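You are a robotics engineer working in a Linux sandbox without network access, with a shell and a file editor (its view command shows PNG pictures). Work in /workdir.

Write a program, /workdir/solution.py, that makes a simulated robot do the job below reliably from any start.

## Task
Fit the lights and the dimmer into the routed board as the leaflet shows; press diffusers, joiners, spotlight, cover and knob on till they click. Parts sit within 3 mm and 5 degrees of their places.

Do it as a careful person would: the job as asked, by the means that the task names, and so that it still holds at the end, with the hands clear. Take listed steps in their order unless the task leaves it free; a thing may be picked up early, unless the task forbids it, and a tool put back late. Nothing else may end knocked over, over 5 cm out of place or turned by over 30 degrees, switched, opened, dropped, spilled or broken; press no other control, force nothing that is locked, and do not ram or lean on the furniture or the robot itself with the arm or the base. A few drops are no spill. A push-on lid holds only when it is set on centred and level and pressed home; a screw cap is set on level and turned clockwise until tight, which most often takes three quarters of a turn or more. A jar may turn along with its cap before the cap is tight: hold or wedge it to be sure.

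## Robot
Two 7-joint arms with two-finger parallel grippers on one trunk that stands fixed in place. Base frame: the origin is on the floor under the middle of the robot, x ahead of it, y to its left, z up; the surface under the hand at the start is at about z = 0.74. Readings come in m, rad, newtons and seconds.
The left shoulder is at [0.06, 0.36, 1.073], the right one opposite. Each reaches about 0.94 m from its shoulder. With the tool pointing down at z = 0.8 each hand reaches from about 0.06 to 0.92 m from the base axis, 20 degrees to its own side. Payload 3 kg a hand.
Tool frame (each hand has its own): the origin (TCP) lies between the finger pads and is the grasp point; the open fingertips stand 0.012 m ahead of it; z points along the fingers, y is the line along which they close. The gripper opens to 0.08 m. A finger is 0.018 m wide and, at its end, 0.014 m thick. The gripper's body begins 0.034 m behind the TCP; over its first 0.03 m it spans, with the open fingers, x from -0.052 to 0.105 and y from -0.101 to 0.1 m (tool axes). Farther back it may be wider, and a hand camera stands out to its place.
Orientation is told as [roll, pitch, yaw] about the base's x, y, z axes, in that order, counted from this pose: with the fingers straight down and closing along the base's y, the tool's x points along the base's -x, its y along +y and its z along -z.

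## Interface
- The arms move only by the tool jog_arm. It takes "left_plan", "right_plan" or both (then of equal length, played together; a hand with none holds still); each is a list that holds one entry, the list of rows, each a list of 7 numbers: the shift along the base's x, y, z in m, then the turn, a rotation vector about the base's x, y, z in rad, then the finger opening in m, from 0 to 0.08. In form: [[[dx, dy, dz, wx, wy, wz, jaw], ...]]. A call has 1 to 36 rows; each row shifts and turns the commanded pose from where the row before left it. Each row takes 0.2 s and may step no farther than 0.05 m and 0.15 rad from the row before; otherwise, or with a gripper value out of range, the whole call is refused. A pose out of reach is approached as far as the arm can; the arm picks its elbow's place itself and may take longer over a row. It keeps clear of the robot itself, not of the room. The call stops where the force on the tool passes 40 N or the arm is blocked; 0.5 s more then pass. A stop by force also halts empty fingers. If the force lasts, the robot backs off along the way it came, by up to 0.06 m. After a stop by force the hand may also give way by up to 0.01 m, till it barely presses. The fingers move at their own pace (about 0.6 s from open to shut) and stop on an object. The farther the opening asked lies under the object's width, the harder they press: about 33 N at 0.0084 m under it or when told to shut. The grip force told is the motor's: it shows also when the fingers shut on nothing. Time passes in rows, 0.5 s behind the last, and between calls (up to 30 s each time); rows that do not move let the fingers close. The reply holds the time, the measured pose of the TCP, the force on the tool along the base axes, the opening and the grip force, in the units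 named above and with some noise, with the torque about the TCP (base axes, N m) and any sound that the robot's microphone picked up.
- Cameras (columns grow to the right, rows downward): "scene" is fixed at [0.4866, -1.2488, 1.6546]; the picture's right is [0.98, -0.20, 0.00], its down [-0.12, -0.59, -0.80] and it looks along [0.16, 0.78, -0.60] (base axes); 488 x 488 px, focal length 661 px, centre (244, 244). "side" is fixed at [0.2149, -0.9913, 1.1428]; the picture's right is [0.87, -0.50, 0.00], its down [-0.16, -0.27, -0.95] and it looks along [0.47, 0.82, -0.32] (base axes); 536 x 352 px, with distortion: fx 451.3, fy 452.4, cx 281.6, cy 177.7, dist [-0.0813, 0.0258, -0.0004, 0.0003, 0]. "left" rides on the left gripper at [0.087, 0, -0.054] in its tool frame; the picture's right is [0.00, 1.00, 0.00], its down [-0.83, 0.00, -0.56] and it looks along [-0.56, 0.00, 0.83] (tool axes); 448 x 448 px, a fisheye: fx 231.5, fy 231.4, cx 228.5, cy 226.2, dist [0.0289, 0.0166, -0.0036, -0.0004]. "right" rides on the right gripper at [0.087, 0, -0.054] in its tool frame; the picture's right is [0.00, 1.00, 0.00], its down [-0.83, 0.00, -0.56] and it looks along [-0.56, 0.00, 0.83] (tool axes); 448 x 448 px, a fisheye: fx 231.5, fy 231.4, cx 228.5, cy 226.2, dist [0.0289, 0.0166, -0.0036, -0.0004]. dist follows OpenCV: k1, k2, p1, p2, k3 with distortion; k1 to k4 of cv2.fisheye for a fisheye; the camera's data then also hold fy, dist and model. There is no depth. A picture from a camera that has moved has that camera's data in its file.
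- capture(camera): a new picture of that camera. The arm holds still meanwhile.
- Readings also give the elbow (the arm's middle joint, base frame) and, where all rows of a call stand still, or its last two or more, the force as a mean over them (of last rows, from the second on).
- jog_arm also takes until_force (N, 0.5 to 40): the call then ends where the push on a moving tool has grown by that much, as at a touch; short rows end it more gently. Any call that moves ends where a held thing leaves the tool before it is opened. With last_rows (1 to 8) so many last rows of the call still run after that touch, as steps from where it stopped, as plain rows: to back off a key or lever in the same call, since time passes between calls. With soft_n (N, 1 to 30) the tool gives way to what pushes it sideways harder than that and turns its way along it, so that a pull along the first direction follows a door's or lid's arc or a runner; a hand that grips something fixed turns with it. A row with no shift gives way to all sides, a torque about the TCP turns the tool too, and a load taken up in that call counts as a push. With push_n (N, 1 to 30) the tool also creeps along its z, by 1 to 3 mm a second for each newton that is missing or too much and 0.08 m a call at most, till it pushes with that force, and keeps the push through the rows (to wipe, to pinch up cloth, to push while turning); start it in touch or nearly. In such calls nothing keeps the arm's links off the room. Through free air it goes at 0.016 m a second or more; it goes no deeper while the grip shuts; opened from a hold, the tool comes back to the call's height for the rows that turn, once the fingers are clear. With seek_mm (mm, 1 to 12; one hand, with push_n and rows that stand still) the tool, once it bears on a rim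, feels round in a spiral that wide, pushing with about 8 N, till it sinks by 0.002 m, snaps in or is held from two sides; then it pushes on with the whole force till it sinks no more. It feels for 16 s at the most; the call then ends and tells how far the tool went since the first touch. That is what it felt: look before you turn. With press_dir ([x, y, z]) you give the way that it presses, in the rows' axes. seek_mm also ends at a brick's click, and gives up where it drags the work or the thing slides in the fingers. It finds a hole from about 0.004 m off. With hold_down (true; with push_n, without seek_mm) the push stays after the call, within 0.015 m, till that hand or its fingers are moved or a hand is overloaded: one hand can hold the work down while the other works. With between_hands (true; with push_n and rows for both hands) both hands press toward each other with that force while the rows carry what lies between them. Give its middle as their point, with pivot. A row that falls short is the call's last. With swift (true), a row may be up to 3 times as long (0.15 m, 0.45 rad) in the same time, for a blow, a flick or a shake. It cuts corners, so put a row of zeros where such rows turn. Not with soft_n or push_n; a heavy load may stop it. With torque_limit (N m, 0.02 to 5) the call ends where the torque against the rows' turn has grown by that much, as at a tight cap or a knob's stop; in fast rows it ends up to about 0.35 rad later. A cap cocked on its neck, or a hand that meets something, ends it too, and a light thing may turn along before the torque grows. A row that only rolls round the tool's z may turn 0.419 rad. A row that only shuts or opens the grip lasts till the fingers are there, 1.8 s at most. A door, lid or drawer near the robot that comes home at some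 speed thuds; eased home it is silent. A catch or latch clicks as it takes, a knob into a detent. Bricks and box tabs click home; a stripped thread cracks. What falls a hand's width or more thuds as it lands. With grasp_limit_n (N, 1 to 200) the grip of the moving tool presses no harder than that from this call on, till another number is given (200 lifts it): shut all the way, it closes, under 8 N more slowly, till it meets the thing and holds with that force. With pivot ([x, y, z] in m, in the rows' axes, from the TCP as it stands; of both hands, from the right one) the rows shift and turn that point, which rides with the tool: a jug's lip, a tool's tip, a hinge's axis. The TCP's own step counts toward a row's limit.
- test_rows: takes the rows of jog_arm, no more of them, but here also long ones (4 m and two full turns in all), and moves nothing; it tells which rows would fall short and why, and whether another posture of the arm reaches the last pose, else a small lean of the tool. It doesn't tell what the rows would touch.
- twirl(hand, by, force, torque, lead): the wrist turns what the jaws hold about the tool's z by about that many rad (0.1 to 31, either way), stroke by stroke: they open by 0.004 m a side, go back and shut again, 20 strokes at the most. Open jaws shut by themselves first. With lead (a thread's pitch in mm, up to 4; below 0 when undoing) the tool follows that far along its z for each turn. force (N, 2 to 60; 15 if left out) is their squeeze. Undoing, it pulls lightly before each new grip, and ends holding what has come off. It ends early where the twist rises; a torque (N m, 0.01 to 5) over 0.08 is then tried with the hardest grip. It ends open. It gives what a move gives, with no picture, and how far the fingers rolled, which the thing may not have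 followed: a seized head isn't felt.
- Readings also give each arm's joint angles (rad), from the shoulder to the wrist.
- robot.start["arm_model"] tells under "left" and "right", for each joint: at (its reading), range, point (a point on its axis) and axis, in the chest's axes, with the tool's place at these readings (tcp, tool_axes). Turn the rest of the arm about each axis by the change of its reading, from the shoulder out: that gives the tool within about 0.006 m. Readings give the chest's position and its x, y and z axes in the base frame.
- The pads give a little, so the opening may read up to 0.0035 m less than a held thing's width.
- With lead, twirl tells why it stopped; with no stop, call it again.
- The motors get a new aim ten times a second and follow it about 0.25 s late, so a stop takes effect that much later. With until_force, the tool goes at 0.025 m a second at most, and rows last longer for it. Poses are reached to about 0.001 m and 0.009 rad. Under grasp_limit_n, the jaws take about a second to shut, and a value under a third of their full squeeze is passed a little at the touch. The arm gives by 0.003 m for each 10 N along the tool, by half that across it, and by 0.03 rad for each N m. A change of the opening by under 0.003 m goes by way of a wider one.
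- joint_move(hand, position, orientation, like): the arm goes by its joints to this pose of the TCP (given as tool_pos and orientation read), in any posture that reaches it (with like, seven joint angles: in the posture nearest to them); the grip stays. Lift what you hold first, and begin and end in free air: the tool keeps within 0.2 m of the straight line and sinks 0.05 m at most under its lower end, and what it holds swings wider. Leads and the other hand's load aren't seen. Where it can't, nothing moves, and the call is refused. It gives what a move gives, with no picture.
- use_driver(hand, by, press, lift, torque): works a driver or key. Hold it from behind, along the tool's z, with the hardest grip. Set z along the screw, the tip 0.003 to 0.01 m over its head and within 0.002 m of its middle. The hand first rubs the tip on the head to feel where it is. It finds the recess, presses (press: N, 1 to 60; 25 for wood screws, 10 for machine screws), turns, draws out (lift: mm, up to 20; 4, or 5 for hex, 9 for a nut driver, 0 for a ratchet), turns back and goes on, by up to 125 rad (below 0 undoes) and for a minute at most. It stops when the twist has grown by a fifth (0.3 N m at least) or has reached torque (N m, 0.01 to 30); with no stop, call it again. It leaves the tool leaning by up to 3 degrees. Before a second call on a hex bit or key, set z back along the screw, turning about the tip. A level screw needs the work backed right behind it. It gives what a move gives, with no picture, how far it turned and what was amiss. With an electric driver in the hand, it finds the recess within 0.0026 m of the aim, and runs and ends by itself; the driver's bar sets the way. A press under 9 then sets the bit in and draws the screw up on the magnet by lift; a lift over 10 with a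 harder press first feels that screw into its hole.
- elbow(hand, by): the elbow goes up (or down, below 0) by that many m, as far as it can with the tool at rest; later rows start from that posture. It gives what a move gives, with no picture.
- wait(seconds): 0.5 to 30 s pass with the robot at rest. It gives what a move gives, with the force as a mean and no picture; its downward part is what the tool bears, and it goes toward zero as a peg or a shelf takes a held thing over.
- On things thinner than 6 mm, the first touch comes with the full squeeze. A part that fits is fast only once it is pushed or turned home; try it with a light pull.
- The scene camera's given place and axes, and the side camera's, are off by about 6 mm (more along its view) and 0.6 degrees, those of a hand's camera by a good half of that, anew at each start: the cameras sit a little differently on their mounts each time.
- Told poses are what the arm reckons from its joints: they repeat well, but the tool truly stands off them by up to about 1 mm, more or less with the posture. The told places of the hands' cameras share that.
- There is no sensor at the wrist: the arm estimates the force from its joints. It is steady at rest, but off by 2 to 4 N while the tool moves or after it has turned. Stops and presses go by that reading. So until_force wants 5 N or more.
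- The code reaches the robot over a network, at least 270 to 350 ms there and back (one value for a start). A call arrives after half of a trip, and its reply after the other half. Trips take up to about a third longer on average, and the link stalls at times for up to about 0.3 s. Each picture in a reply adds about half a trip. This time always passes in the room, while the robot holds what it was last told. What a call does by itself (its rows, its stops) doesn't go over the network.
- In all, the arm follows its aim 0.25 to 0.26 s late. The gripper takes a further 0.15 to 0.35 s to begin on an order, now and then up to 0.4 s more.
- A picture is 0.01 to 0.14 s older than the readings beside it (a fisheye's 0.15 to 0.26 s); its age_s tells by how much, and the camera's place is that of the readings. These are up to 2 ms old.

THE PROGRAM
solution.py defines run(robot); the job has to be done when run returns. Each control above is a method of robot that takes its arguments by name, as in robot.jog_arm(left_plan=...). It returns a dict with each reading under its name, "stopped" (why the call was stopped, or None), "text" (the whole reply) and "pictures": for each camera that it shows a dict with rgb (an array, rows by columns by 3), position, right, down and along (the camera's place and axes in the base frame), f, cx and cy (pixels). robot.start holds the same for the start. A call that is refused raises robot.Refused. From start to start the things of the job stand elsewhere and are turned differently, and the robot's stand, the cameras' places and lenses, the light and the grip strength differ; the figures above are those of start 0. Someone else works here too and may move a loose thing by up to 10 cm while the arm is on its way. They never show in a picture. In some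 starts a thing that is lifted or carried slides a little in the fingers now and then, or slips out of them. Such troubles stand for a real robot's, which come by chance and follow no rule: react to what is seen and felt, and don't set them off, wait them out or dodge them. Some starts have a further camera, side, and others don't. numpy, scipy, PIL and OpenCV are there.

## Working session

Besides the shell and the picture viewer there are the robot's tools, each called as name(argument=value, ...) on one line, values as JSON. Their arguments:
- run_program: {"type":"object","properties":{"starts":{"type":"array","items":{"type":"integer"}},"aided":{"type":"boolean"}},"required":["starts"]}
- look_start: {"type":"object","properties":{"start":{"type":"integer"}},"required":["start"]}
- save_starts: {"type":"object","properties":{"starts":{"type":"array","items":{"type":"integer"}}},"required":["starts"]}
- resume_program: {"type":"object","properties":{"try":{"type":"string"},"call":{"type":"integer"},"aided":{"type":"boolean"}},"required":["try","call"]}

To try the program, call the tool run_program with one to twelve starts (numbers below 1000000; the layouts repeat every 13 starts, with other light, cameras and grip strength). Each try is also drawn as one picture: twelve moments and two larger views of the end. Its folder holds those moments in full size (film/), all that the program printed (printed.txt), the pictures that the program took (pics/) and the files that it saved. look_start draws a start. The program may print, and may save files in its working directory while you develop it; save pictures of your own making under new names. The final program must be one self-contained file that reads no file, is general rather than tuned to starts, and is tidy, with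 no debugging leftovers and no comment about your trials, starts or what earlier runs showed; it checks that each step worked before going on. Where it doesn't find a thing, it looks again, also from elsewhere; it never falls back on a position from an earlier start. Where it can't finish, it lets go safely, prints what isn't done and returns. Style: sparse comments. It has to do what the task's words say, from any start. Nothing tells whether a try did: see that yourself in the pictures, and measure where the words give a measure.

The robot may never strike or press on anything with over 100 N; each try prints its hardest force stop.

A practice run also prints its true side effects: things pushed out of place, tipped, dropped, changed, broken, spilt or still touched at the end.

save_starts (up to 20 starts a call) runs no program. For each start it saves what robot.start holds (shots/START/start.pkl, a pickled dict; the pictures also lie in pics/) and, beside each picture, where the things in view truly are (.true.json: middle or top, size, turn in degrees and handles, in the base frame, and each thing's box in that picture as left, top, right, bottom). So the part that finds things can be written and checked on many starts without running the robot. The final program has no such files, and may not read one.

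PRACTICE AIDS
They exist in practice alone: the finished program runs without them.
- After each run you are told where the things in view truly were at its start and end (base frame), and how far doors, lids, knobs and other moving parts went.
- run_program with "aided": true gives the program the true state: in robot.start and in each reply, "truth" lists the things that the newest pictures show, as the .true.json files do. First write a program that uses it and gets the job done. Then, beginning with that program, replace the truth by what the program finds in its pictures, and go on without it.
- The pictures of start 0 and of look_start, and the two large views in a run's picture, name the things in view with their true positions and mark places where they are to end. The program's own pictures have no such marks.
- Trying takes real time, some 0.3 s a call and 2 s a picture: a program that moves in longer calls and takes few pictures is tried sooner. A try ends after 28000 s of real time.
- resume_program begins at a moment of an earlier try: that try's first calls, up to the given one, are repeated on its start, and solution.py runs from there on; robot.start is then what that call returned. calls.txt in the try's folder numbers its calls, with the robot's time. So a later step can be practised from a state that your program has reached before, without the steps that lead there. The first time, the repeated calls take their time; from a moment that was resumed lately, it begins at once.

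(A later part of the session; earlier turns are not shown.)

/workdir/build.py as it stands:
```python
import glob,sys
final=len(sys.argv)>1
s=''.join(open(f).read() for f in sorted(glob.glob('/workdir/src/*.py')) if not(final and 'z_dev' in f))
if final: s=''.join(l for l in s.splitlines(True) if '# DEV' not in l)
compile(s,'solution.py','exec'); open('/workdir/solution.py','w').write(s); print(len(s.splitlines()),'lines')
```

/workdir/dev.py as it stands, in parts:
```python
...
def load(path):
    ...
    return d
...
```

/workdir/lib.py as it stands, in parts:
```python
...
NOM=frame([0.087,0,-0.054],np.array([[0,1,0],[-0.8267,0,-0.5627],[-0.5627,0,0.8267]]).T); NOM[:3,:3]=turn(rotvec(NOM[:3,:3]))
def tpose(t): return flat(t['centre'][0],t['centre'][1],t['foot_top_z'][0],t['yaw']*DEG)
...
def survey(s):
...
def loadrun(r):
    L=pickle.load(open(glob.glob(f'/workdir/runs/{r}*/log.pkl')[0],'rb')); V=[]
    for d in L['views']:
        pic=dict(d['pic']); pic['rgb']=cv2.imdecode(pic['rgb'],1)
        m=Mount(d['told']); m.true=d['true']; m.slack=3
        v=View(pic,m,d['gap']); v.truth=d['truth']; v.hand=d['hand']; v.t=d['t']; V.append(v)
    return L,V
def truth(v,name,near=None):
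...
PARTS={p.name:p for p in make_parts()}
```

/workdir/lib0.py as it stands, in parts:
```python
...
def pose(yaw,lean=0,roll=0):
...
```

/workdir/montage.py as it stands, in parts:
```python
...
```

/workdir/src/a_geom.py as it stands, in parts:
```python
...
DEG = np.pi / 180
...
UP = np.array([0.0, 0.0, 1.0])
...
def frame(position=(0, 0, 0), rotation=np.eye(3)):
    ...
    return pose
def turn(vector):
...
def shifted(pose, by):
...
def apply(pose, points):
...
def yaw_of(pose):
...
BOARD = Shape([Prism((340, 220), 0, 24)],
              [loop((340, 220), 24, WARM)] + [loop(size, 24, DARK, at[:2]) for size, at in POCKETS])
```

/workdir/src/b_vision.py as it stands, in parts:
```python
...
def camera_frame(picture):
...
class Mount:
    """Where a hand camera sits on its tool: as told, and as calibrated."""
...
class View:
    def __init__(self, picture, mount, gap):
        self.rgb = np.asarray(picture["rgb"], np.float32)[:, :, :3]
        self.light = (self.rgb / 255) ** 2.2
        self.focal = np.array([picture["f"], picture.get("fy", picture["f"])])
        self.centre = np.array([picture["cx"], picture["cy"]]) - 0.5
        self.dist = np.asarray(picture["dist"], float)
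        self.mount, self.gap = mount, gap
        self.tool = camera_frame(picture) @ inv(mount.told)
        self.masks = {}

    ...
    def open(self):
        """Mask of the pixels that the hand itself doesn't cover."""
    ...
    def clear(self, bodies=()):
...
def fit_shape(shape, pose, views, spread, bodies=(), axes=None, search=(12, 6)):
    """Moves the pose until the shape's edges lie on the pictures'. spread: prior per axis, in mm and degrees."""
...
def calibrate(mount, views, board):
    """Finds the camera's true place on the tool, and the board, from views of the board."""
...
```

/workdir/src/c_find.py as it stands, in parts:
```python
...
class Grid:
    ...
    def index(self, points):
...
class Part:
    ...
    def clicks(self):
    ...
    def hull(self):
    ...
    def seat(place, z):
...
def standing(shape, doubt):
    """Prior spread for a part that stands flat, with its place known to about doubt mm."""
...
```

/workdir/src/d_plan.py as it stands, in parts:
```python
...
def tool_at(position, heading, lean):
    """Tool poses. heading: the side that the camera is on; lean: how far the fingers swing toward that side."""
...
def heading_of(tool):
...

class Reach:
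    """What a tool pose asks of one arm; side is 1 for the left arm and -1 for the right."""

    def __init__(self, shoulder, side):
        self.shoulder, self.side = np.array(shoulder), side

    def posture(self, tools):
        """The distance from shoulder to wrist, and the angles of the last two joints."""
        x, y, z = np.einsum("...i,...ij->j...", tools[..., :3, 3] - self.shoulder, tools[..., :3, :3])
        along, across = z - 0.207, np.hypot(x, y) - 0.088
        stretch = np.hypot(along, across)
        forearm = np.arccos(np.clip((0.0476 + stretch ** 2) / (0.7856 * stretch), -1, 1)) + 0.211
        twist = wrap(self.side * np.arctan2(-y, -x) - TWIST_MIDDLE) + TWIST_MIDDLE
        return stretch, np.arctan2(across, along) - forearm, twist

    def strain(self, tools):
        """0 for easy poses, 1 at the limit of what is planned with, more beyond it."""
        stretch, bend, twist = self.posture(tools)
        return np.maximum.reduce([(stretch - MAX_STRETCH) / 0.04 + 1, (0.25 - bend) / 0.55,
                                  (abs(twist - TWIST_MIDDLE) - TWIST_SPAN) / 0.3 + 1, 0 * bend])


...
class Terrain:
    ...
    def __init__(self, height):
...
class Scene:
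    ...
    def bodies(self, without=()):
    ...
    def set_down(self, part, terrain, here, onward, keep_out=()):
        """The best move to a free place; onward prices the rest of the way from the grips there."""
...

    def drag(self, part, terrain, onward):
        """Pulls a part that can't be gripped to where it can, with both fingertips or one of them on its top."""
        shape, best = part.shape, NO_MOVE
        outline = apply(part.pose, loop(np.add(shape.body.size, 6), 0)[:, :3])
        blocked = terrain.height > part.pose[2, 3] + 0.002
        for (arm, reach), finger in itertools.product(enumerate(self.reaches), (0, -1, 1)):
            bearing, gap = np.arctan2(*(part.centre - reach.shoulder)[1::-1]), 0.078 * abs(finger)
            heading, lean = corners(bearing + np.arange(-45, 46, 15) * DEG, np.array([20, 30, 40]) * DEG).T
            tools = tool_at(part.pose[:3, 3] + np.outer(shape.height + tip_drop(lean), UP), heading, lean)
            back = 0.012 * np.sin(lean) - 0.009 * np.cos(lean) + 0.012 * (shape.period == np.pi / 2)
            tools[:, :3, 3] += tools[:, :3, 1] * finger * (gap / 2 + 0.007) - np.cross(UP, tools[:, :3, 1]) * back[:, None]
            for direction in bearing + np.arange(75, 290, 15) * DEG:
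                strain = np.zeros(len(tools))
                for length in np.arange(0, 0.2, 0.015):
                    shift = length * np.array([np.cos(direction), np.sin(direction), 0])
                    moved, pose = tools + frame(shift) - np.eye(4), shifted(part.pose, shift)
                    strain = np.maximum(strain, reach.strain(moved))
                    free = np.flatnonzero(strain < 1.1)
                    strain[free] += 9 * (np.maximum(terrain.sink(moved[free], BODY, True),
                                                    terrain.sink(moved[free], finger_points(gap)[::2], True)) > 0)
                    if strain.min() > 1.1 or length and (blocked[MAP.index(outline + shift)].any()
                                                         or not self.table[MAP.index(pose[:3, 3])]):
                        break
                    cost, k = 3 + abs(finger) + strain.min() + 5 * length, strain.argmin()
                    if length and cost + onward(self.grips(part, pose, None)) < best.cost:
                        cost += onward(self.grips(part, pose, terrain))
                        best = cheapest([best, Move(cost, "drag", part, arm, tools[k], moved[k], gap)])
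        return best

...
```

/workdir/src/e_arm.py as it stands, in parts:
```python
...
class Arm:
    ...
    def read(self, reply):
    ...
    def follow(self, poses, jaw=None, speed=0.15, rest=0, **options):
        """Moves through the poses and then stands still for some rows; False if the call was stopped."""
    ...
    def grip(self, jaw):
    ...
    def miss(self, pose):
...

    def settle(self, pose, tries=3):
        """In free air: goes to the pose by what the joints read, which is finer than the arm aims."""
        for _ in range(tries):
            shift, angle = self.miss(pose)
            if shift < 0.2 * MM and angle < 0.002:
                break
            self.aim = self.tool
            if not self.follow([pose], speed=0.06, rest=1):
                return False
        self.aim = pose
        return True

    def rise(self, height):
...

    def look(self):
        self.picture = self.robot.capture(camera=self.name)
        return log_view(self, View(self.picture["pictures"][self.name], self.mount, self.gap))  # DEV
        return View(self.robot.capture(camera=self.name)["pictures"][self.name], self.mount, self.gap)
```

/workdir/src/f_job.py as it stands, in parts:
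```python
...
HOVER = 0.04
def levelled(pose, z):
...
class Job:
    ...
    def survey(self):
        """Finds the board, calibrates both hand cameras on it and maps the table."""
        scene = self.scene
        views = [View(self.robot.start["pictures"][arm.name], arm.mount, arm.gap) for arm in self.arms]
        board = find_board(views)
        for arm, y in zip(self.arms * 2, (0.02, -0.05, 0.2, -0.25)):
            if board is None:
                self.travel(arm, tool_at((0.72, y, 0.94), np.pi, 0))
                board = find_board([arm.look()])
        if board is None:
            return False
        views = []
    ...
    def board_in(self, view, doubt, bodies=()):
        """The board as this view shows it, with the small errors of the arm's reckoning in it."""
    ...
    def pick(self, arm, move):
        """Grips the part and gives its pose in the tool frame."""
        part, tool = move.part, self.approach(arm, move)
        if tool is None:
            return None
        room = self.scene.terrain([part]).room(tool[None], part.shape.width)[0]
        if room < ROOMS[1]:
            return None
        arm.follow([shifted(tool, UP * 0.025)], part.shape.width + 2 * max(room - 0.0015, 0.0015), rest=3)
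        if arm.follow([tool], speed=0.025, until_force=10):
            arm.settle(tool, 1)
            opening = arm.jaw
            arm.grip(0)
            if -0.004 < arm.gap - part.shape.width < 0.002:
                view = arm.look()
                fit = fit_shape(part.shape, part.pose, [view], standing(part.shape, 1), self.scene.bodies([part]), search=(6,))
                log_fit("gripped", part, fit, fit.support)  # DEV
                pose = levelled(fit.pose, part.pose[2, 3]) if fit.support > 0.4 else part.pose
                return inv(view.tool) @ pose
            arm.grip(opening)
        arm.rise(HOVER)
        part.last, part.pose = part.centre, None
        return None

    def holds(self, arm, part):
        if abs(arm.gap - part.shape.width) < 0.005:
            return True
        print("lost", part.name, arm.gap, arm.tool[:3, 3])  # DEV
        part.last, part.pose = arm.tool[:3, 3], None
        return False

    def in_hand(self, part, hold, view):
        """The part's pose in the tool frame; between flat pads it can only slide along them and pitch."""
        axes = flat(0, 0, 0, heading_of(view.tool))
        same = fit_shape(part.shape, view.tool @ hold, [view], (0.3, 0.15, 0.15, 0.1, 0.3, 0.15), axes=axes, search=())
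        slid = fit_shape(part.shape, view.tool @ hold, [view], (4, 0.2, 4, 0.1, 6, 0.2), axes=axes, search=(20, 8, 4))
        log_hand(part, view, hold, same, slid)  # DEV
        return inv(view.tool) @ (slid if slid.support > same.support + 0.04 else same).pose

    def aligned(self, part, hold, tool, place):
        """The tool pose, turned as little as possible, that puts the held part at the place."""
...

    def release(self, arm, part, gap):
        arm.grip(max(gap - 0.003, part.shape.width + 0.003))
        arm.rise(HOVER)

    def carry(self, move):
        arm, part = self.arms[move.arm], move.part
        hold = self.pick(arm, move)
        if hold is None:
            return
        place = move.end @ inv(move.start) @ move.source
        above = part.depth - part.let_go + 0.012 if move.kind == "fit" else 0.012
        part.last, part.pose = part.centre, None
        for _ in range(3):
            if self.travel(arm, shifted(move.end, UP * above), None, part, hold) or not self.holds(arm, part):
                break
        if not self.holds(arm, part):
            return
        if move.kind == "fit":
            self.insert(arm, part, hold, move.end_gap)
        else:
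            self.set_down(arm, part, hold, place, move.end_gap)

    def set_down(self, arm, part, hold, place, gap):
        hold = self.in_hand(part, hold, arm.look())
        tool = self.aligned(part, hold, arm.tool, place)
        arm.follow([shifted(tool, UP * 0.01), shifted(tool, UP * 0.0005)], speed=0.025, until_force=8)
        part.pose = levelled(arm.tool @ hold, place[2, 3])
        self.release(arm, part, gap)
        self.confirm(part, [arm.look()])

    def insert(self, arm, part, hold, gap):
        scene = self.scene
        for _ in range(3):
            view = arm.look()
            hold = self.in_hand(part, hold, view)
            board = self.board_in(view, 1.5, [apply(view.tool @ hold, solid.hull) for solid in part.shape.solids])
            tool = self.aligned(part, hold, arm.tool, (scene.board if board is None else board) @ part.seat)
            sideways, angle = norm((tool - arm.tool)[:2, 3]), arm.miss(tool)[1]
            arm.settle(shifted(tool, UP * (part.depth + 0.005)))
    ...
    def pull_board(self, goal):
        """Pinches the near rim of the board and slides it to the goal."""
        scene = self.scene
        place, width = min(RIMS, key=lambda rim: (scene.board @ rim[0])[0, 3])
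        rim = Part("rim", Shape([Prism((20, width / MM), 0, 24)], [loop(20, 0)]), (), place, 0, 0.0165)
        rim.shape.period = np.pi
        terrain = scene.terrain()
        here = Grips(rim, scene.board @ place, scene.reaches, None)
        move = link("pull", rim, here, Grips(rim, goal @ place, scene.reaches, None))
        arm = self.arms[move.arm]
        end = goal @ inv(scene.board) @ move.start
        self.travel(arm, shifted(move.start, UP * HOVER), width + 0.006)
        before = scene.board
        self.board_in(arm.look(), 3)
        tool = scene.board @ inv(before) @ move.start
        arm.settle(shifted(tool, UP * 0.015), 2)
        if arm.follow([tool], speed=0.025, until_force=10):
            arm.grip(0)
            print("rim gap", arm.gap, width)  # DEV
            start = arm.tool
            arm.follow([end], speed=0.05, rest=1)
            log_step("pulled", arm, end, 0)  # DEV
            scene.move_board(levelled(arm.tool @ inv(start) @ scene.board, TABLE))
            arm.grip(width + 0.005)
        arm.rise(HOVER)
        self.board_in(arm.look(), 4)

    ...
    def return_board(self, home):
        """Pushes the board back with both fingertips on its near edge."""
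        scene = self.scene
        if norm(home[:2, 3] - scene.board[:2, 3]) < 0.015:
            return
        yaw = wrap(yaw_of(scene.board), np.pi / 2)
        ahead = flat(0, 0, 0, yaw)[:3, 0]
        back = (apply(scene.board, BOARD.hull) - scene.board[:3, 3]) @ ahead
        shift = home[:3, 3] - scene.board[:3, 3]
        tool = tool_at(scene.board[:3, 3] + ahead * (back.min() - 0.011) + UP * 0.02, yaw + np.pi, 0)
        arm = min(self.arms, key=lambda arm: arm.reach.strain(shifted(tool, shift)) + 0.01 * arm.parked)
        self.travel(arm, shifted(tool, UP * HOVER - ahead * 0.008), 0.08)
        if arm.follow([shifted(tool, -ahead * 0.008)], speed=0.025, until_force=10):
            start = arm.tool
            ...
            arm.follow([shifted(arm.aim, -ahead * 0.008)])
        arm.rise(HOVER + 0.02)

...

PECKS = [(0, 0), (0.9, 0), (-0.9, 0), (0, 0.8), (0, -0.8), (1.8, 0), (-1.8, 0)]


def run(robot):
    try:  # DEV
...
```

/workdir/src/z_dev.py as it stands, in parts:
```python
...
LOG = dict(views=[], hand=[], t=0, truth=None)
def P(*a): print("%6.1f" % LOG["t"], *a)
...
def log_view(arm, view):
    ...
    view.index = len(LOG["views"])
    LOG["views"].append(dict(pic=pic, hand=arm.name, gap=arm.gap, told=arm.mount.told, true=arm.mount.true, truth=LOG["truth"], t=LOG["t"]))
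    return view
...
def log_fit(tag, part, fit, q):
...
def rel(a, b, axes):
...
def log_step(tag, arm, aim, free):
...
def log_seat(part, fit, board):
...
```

```bash
cd /workdir; head -c 300 runs/013_start11/printed.txt; echo; cat > t8.py <<'EOF'
from lib import *
np.set_printoptions(precision=1)
L,V=loadrun('012'); L2,W=loadrun('013'); sh=PARTS['medium light bar'].shape
hold=[h for i,n,h in L['hand'] if i==26][0]
for v in W: v.tool=v.tool@v.mount.told@inv(V[26].mount.told); v.mount=V[26].mount
for v in V[24:27]+W:
    p=v.tool@hold; f=fit_shape(sh,p,[v],(2,2,.1,.1,1,1),search=(6,)); t=truth(v,'medium light bar')
    b=fit_shape(BOARD,tpose(truth(v,'board')),[v],(1.5,1.5,.6,.25,.25,.6),[apply(p,sh.hull)],search=(6,))
    s=b.pose@PARTS['medium light bar'].seat
    print('tool',v.tool[:3,3]*1e3,'hold',p[:3,3]*1e3,'fit',f.pose[:3,3]*1e3,'truth',t['centre'],'seat',s[:3,3]*1e3,'%.2f'%(yaw_of(b.pose)/DEG))
EOF
python t8.py
```

```text
[ 648.2 -157.8  788.3] dict_keys(['stopped', 'text', 'time', 'left_tool_pos', 'left_orientation', 'left_ft_force', 'left_torque', 'left_finger_gap', 'left_gripper_force', 'left_joint angles', 'left_elbow', 'right_tool_pos', 'right_orientation', 'right_ft_force', 'right_torque', 'right_finger_gap', '
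tool [910.3 226.3 762. ] hold [908.4 225.  740. ] fit [908.4 224.9 740. ] truth [0.907, 0.225, 0.748] seat [ 643.8 -159.   754. ] -91.00
tool [ 647.5 -158.   797.3] hold [ 645.4 -159.   775.3] fit [ 645.4 -159.   775.3] truth [0.644, -0.159, 0.783] seat [ 646.  -158.6  754.6] -90.65
tool [ 650.6 -157.3  791.8] hold [ 648.4 -158.   769.8] fit [ 648.4 -158.   769.8] truth [0.647, -0.158, 0.778] seat [ 646.  -158.6  754.3] -90.60
tool [ 650.4 -157.1  785.8] hold [ 648.3 -157.9  763.8] fit [ 648.3 -157.9  763.8] truth [0.647, -0.158, 0.772] seat [ 645.7 -158.5  754.7] -90.66
tool [ 648.  -156.5  785.7] hold [ 645.8 -157.2  763.7] fit [ 645.8 -157.2  763.7] truth [0.645, -0.157, 0.772] seat [ 646.  -158.6  754.4] -90.64
tool [ 648.7 -157.7  784.9] hold [ 646.6 -158.5  762.9] fit [ 646.6 -158.5  762.9] truth [0.646, -0.159, 0.771] seat [ 645.8 -158.7  754.5] -90.66
tool [ 648.4 -158.   784.8] hold [ 646.3 -158.9  762.8] fit [ 646.4 -158.9  762.7] truth [0.645, -0.159, 0.771] seat [ 645.8 -158.8  754.5] -90.63
tool [ 651.5 -157.2  785.6] hold [ 649.4 -158.   763.5] fit [ 649.5 -158.   763.5] truth [0.648, -0.158, 0.772] seat [ 645.8 -158.7  754.5] -90.65
tool [ 653.1 -158.1  785.5] hold [ 651.1 -158.9  763.5] fit [ 651.2 -158.9  763.5] truth [0.65, -0.159, 0.771] seat [ 645.8 -158.8  754.6] -90.67
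tool [ 650.2 -158.6  785.2] hold [ 648.2 -159.3  763.2] fit [ 648.1 -159.3  763.2] truth [0.647, -0.159, 0.771] seat [ 645.9 -158.6  754.5] -90.62
tool [ 650.9 -156.1  785.9] hold [ 648.6 -156.9  763.9] fit [ 648.6 -156.9  763.9] truth [0.648, -0.157, 0.772] seat [ 645.8 -158.5  754.6] -90.66
tool [ 649.4 -156.6  785.8] hold [ 647.1 -157.3  763.8] fit [ 647.1 -157.3  763.8] truth [0.646, -0.157, 0.772] seat [ 645.9 -158.6  754.7] -90.63
tool [ 648.6 -158.5  784.8] hold [ 646.4 -159.3  762.8] fit [ 646.3 -159.3  762.8] truth [0.646, -0.159, 0.771] seat [ 645.7 -158.8  754.4] -90.63
```

```bash
cd /workdir; cat > t8.py <<'EOF'
from lib import *
np.set_printoptions(precision=4)
L,V=loadrun('012'); L2,W=loadrun('013')
print(V[26].mount.told, V[-1].mount.told,sep='\n'); print(W[0].tool[:3,3])
for s in range(13):
    S=pickle.load(open(f'shots/{s}/start.pkl','rb'))
    for h in ('left','right'):
        T=frame(S[h+'_tool_pos'],Rotation.from_euler('xyz',S[h+'_orientation']).as_matrix()@np.diag([-1,1,-1]))
        print(s,h,rel(NOM,inv(T)@camera_frame(S['pictures'][h]),np.eye(4)),end=' ')
    print()
EOF
python t8.py
```

```text
[[-0.0001 -0.8273 -0.5617  0.0859]
 [ 1.     -0.0006  0.0007  0.0004]
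 [-0.001  -0.5617  0.8273 -0.0553]
 [ 0.      0.      0.      1.    ]]
[[-0.0012 -0.8278 -0.561   0.0862]
 [ 1.     -0.0012 -0.0005  0.0005]
 [-0.0003 -0.561   0.8278 -0.0535]
 [ 0.      0.      0.      1.    ]]
[ 0.6489 -0.1575  0.7863]
0 left [ 0.1 -0.6 -1.7 -0.1  0.  -0. ] 0 right [-0.1 -0.7  0.5 -0.1 -0.  -0.1] 
1 left [ 0.1  0.1 -1.2  0.  -0.  -0.1] 1 right [ 0.1 -0.   0.7 -0.  -0.  -0. ] 
2 left [-0.3 -0.7 -1.3  0.  -0.   0. ] 2 right [-0.5 -0.3  0.4  0.   0.   0. ] 
3 left [ 0.3 -0.4 -1.4  0.   0.  -0. ] 3 right [-0.1 -0.8  0.9  0.   0.   0. ] 
4 left [ 0.1  0.6 -1.7 -0.   0.   0. ] 4 right [ 0.1  0.2  0.4 -0.   0.  -0.1] 
5 left [-0.9  0.4 -1.1  0.1  0.   0. ] 5 right [-0.6  0.6  0.6  0.   0.   0.1] 
6 left [-0.7  0.5 -0.9 -0.1  0.1  0. ] 6 right [-0.6  0.2  0.6 -0.1  0.1  0.1] 
7 left [ 0.1 -0.2 -1.4  0.  -0.1 -0.1] 7 right [-0.1 -0.5  0.6 -0.  -0.1 -0.1] 
8 left [-0.8  0.1 -1.5  0.   0.2 -0. ] 8 right [-0.6  0.7  0.6  0.   0.1  0.1] 
9 left [-0.7 -0.2 -1.4  0.1  0.  -0.1] 9 right [-0.7  0.4  0.6  0.1  0.  -0. ] 
10 left [-0.6  0.5 -1.1  0.   0.   0. ] 10 right [-0.3  0.3  0.6  0.  -0.  -0. ] 
11 left [-1.1  0.4 -1.3 -0.1  0.1  0. ] 11 right [-0.8  0.5  0.5 -0.   0.1  0.1] 
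12 left [-0.4  0.6 -1.4  0.   0.1 -0. ] 12 right [-0.3  0.5  0.5  0.1  0.   0. ] 
```

```bash
cd /workdir; cat > t8.py <<'EOF'
from lib import *
np.set_printoptions(precision=1)
for s in (13,18,24):
    S,M,V,T=survey(s); b=tpose([t for t in T if 'board' in t['name']][0])
    for h in M:
        C=[c for c in S if c['hand']==h and 'tool' in c]; W=[View(c,M[h],c['gap']) for c in C]
        print(s,h,[rel(frame(c['tool'],c['R']),v.tool,np.eye(4))[:3].tolist() for c,v in zip(C,W)])
        for mode in (0,1):
            m=Mount(NOM); W=[View(c,m,c['gap']) for c in C]
            if mode:
                for c,v in zip(C,W): v.tool[:3,3]=c['tool']
            B=calibrate(m,W,b)
            F=[fit_shape(BOARD,B,[v],(1.5,1.5,1.5,.3,.3,.5),search=(4,)) for v in W]
            print('   mode',mode,'board-truth',(B-b)[:3,3]*1e3,'mount',rel(NOM,m.true,np.eye(4)),'rms %.2f'%np.sqrt(np.mean([norm((f.pose-B)[:3,3]*1e3)**2 for f in F if f.seen>.3])))
EOF
python t8.py; python - <<'EOF'
import pickle
S=pickle.load(open('/workdir/runs/008_start13/shots.pkl','rb')); print([ (k) for k in S[2]])
EOF
```

```text
13 left [[-0.1, -0.4, 1.0], [-0.1, -0.1, 1.3], [-0.4, -0.3, 1.0], [-0.6, -0.2, 1.0], [-0.9, 0.2, 1.2], [-0.9, 0.0, 1.0], [-0.9, -0.0, 1.1]]
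   mode 0 board-truth [ 0.1 -1.1 -0. ] mount [-1.  -1.8 -2.7  0.   0.3 -0.4] rms 0.44
   mode 1 board-truth [ 0.5 -1.  -0. ] mount [-1.1 -2.  -3.8  0.   0.3 -0.4] rms 0.37
13 right [[0.0, -0.1, -0.4], [0.3, -0.4, -0.7], [-0.1, -0.3, -0.5], [-0.6, -0.0, -0.8], [-0.6, -0.4, -0.8], [-0.9, -0.2, -0.5], [-0.7, 0.0, -0.6]]
   mode 0 board-truth [ 0.  -0.7 -0. ] mount [-2.5  1.9  9.3  0.   0.1  0. ] rms 0.47
   mode 1 board-truth [ 0.6 -0.4 -0. ] mount [-2.9  2.  10.   0.1  0.   0. ] rms 0.52
18 left [[0.2, -0.2, 0.6], [0.2, -0.4, 0.8], [0.3, -0.4, 0.9], [0.2, -0.7, 0.7], [0.0, -0.4, 0.9], [-0.3, -0.4, 0.9], [-0.2, -0.4, 1.1]]
   mode 0 board-truth [-0.3 -1.2  0. ] mount [-1.5  2.   2.2  0.1  0.3  0.2] rms 0.54
   mode 1 board-truth [-0.5 -0.8 -0. ] mount [-1.5  1.9  1.3  0.1  0.3  0.3] rms 0.51
18 right [[0.3, -0.1, -0.2], [0.3, -0.4, -0.7], [0.6, -0.1, -0.5], [-0.2, 0.0, -0.2], [0.0, -0.1, -0.8], [-0.5, -0.2, -0.5], [0.3, -0.3, -0.7]]
   mode 0 board-truth [-0.1 -1.2 -0. ] mount [ 6.  -0.7 -4.7 -0.4  0.1  0.5] rms 0.32
   mode 1 board-truth [-0.2 -1.  -0.1] mount [ 5.7 -0.6 -4.1 -0.4  0.   0.4] rms 0.44
24 left [[0.7, -0.2, 1.1], [1.0, -0.2, 1.0], [0.9, -0.1, 1.2], [0.7, -0.8, 1.2], [0.5, -0.4, 1.1], [0.2, -0.3, 1.3], [0.3, 0.0, 1.5]]
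   mode 0 board-truth [ 1.  -0.8  0. ] mount [ 3.5  3.7 -4.1  0.  -0.2  0.1] rms 0.35
   mode 1 board-truth [ 0.1 -0.5 -0. ] mount [ 3.3  3.6 -5.3  0.  -0.2  0.1] rms 0.35
24 right [[0.8, -0.1, -0.7], [0.4, 0.0, -0.8], [0.8, -0.3, -0.5], [0.5, 0.5, -1.0], [0.5, 0.1, -0.7], [0.3, 0.1, -0.5], [0.3, 0.2, -0.6]]
   mode 0 board-truth [-0.6  0.2 -0. ] mount [-0.4 -1.4  1.   0.1 -0.  -0.1] rms 0.39
   mode 1 board-truth [-1.1  0.2 -0. ] mount [-0.8 -1.5  1.7  0.1 -0.  -0.2] rms 0.44
['position', 'right', 'down', 'along', 'f', 'cx', 'cy', 'fy', 'dist', 'model', 'age_s', 'rgb', 'tag', 'hand', 'tool', 'R', 'gap', 'truth']
```

```bash
cd /workdir; python - <<'EOF'
import re
def sub(p,a,b):
    s=open(p).read(); assert a in s,(p,a); open(p,'w').write(s.replace(a,b))
def cut(p,a,b,new):
    s=open(p).read(); i=s.index(a); j=s.index(b,i); open(p,'w').write(s[:i]+new+s[j:])
p='src/b_vision.py'
sub(p,'def __init__(self, picture, mount, gap):','def __init__(self, picture, mount, tool, gap):')
sub(p,'''        self.mount, self.gap = mount, gap
        self.tool = camera_frame(picture) @ inv(mount.told)
''','''        self.mount, self.tool, self.gap = mount, tool, gap
''')
p='src/e_arm.py'
cut(p,'    def settle','    def look','''    def nudge(self, pose, **options):
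        """Moves on from where the joints say the tool is, which makes up for the arm's small misses."""
        self.aim = self.tool
        return self.follow([pose], **{"speed": 0.03, "rest": 1} | options)

    def raised(self, height):
        """The aim, put that far over where the tool is."""
        return shifted(self.aim, UP * (self.tool[2, 3] + height - self.aim[2, 3]))

    def wiggle(self, radius, twist):
        """Circles round the aim, so that what bears on a rim finds its hole."""
        angles = np.arange(17) * np.pi / 6
        poses = [frame(self.aim[:3, 3] + radius * np.array([np.cos(a), np.sin(a), 0]),
                       turn(UP * twist * np.sin(2.25 * a)) @ self.aim[:3, :3]) for a in angles]
        self.follow([*poses, self.aim], rest=1)

''')
cut(p,'        self.picture = self','\n',"        self.picture = self.robot.capture(camera=self.name)  # DEV")
sub(p,'self.mount, self.gap)','self.mount, self.tool, self.gap)')
p='src/z_dev.py'
sub(p,'hand=arm.name, gap','tool=arm.tool, hand=arm.name, gap')
p='src/f_job.py'
sub(p,'arm.mount, arm.gap) for arm','arm.mount, arm.tool, arm.gap) for arm')
cut(p,'        arm.follow([shifted(tool, UP * 0.025)], part','    def holds','''        opening = part.shape.width + 2 * max(room - 0.0015, 0.0015)
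        if arm.follow([shifted(tool, UP * 0.025), tool], opening, speed=0.025, until_force=10):
            arm.grip(0)
            if -0.004 < arm.gap - part.shape.width < 0.002:
                view = arm.look()
                fit = fit_shape(part.shape, part.pose, [view], standing(part.shape, 1), self.scene.bodies([part]), search=(6,))
                log_fit("gripped", part, fit, fit.support)  # DEV
                return inv(view.tool) @ (fit.pose if fit.support > 0.4 else part.pose)
        self.release(arm, opening)
        part.last, part.pose = part.centre, None
        return None

''')
sub(p,'''print("lost", part.name, arm.gap, arm.tool[:3, 3])  # DEV''','''log_lost(arm, part)  # DEV''')
cut(p,'        same = fit_shape','        slid =','''        same = fit_shape(part.shape, view.tool @ hold, [view], (0.6, 0.15, 0.4, 0.1, 0.5, 0.15), axes=axes, search=(3,))
''')
cut(p,'    def release','    def carry','''    def release(self, arm, gap):
        eased = arm.raised(-0.0003)
        arm.follow([eased] if eased[2, 3] > arm.aim[2, 3] + 0.001 else [], speed=0.04)
        arm.follow([arm.aim, shifted(arm.aim, UP * 0.015), shifted(arm.aim, UP * HOVER)], gap, speed=0.08)

''')
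sub(p,'self.insert(arm, part, hold, move.end_gap)','self.insert(arm, part, hold, gap)')
sub(p,'self.set_down(arm, part, hold, place, move.end_gap)','self.set_down(arm, part, hold, place, gap)')
sub(p,'''        place = move.end @ inv(move.start) @ move.source
''','''        place = move.end @ inv(move.start) @ move.source
        gap = max(move.end_gap - 0.003, part.shape.width + 0.003)
''')
sub(p,'''        self.release(arm, part, gap)
        self.confirm''','''        self.release(arm, gap)
        self.confirm''')
cut(p,'    def insert','    def drag','''    def line_up(self, arm, part, hold):
        """Brings the held part just over its seat; gives the hold and the tool pose at which it is home."""
        for _ in range(3):
            view = arm.look()
            hold = self.in_hand(part, hold, view)
            board = self.board_in(view, 1.5, [apply(view.tool @ hold, solid.hull) for solid in part.shape.solids])
            tool = self.aligned(part, hold, arm.tool, (self.scene.board if board is None else board) @ part.seat)
            if norm((tool - arm.tool)[:2, 3]) < 0.004 and arm.miss(tool)[1] < 2 * DEG:
                break
            arm.nudge(shifted(tool, UP * (part.depth + 0.012)))
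        for height in (0.008, 0.005, 0.002):
            arm.nudge(shifted(tool, UP * (part.depth + height)))
            log_step("over", arm, tool, arm.force[2])  # DEV
        return hold, tool

    def sink_to(self, arm, part, goal, slack):
        """Bears down lightly toward the goal, and feels round if the tool stays above it."""
        free = arm.force[2]  # DEV
        arm.nudge(goal, speed=0.015, rest=2)
        for radius in (0.0012, 0.0022, None):
            log_step("sink %s" % radius, arm, goal, free)  # DEV
            if arm.tool[2, 3] - goal[2, 3] < slack or arm.heard:
                return True
            if radius:
                arm.wiggle(radius, 0.3 * radius / part.shape.length * (part.shape.period > 0))
        return False

    def press(self, arm, part, home, free):
        """Presses harder step by step until the part clicks."""
        for below in np.arange(0.002, 0.022, 0.003):
            if any("snap" in sound for sound in arm.heard) or arm.force[2] - free > 22:
                break
            arm.follow([shifted(home, -UP * below)], speed=0.02, rest=2)
            log_step("press", arm, home, free)  # DEV
        return any("snap" in sound for sound in arm.heard)

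    def insert(self, arm, part, hold, gap):
        scene = self.scene
        for _ in range(3):
            hold, tool = self.line_up(arm, part, hold)
            if not self.holds(arm, part):
                return
            free = arm.force[2]
            arm.heard.clear()
            if self.sink_to(arm, part, shifted(tool, UP * (part.depth - 0.004)), 0.001):
                break
            arm.follow([arm.raised(0.012)], speed=0.04)
        if part.clicks:
            clicked = self.press(arm, part, tool, free)
        else:
            arm.follow([shifted(tool, UP * part.let_go)], speed=0.015)
        self.release(arm, gap)
        part.pose, part.seated = scene.board @ part.seat, True
        if not part.clicks or not clicked:
            self.touch(arm, part)
        view = arm.look()
        board = self.board_in(view, 1.5)
        board = scene.board if board is None else board
        fit = fit_shape(part.shape, board @ part.seat, [view], (0.6, 0.6, 0.3, 0.1, 0.1, 0.6), scene.bodies([part, part.base]), search=(5,))
        log_seat(part, fit, board)  # DEV
        for other in scene.parts:
            if other.base is part:
                other.seat = levelled(inv(board) @ fit.pose, other.seat[2, 3])

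    def touch(self, arm, part):
        """Feels with shut fingertips whether the part is down in its seat, and helps it home."""
        heading, lean = heading_of(arm.tool), np.arccos(-arm.tool[2, 2].clip(-1, 1))
        top = apply(part.pose, UP * part.shape.hull[:, 2].max())
        tool = fingertips_on(top, heading, lean)
        arm.follow([shifted(tool, UP * 0.025), shifted(tool, UP * 0.012)], 0, speed=0.04, rest=1)
        free = arm.force[2]
        arm.heard.clear()
        down = self.sink_to(arm, part, shifted(tool, -UP * 0.0025), 0.0042)
        if part.clicks:
            down = self.press(arm, part, tool, free)
        arm.follow([arm.raised(0.015), arm.raised(HOVER)], speed=0.06)
        arm.grip(0.06)
        return down

''')
sub(p,'        arm.rise(HOVER)\n        arm.grip(0.08)','        arm.follow([arm.raised(HOVER)], speed=0.06)\n        arm.grip(0.08)')
sub(p,'''        arm.settle(shifted(tool, UP * 0.015), 2)
        if arm.follow([tool], speed''','''        if arm.follow([shifted(tool, UP * 0.02), tool], speed''')
sub(p,'''            arm.grip(width + 0.005)
        arm.rise(HOVER)
''','''        self.release(arm, width + 0.005)
''')
sub(p,'arm.rise(HOVER + 0.02)','arm.follow([arm.raised(HOVER + 0.02)])')
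sub(p,'''PECKS = [(0, 0), (0.9, 0), (-0.9, 0), (0, 0.8), (0, -0.8), (1.8, 0), (-1.8, 0)]


''','')
p='src/d_plan.py'
sub(p,'class Reach:','''def fingertips_on(point, heading, lean):
    """Tool poses whose fingertips bear on the point."""
    tools = tool_at(point, heading, lean)
    edge = np.multiply.outer(np.where(np.asarray(lean) > 0.03, -0.009, 0), [1, 0, 0]) + [0, 0, 0.012]
    tools[..., :3, 3] -= np.einsum("...ij,...j->...i", tools[..., :3, :3], edge)
    return tools


class Reach:''')
cut(p,'            tools = tool_at(part.pose[:3, 3] + np.outer','            for direction','''            tools = fingertips_on(apply(part.pose, UP * shape.height), heading, lean)
            tools[:, :3, 3] += tools[:, :3, 1] * finger * (gap / 2 + 0.007)
            tools[:, :3, 3] -= np.cross(UP, tools[:, :3, 1]) * 0.012 * (shape.period == np.pi / 2)
''')
open('src/z_dev.py','a').write('''def log_lost(arm, part):
    arm.look(); P("LOST", part.name, "at", arm.tool[:3, 3].round(3).tolist(), [(t["centre"], t["foot_top_z"], t["tilt"]) for t in LOG["truth"] or [] if t["name"].endswith(part.name)])
''')
sub('lib.py',"View(c,M[h],c['gap'])","View(c,M[h],frame(c['tool'],c['R']),c['gap'])")
sub('lib.py',"View(pic,m,d['gap'])","View(pic,m,d['tool'] if 'tool' in d else camera_frame(pic)@inv(m.told),d['gap'])")
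EOF
tail -8 src/e_arm.py; python build.py; python t7.py 0 21
```

```text
        poses = [frame(self.aim[:3, 3] + radius * np.array([np.cos(a), np.sin(a), 0]),
                       turn(UP * twist * np.sin(2.25 * a)) @ self.aim[:3, :3]) for a in angles]
        self.follow([*poses, self.aim], rest=1)

    def look(self):
        self.picture = self.robot.capture(camera=self.name)  # DEV
        return log_view(self, View(self.picture["pictures"][self.name], self.mount, self.tool, self.gap))  # DEV
        return View(self.robot.capture(camera=self.name)["pictures"][self.name], self.mount, self.tool, self.gap)
1610 lines
== layout 8 board [ 0.76 -0.05] 86 pull 0.085 [] 1.3s
   drag medium light bar L c6.6 l40 (0.93 0.30 h  11)>(0.82 0.31 h  11) st 0.69 0.73 0.2s
   drag joiner R c7.0 l40 (0.92 -0.42 h  -7)>(0.88 -0.37 h  -7) st 0.36 0.52 0.1s
```

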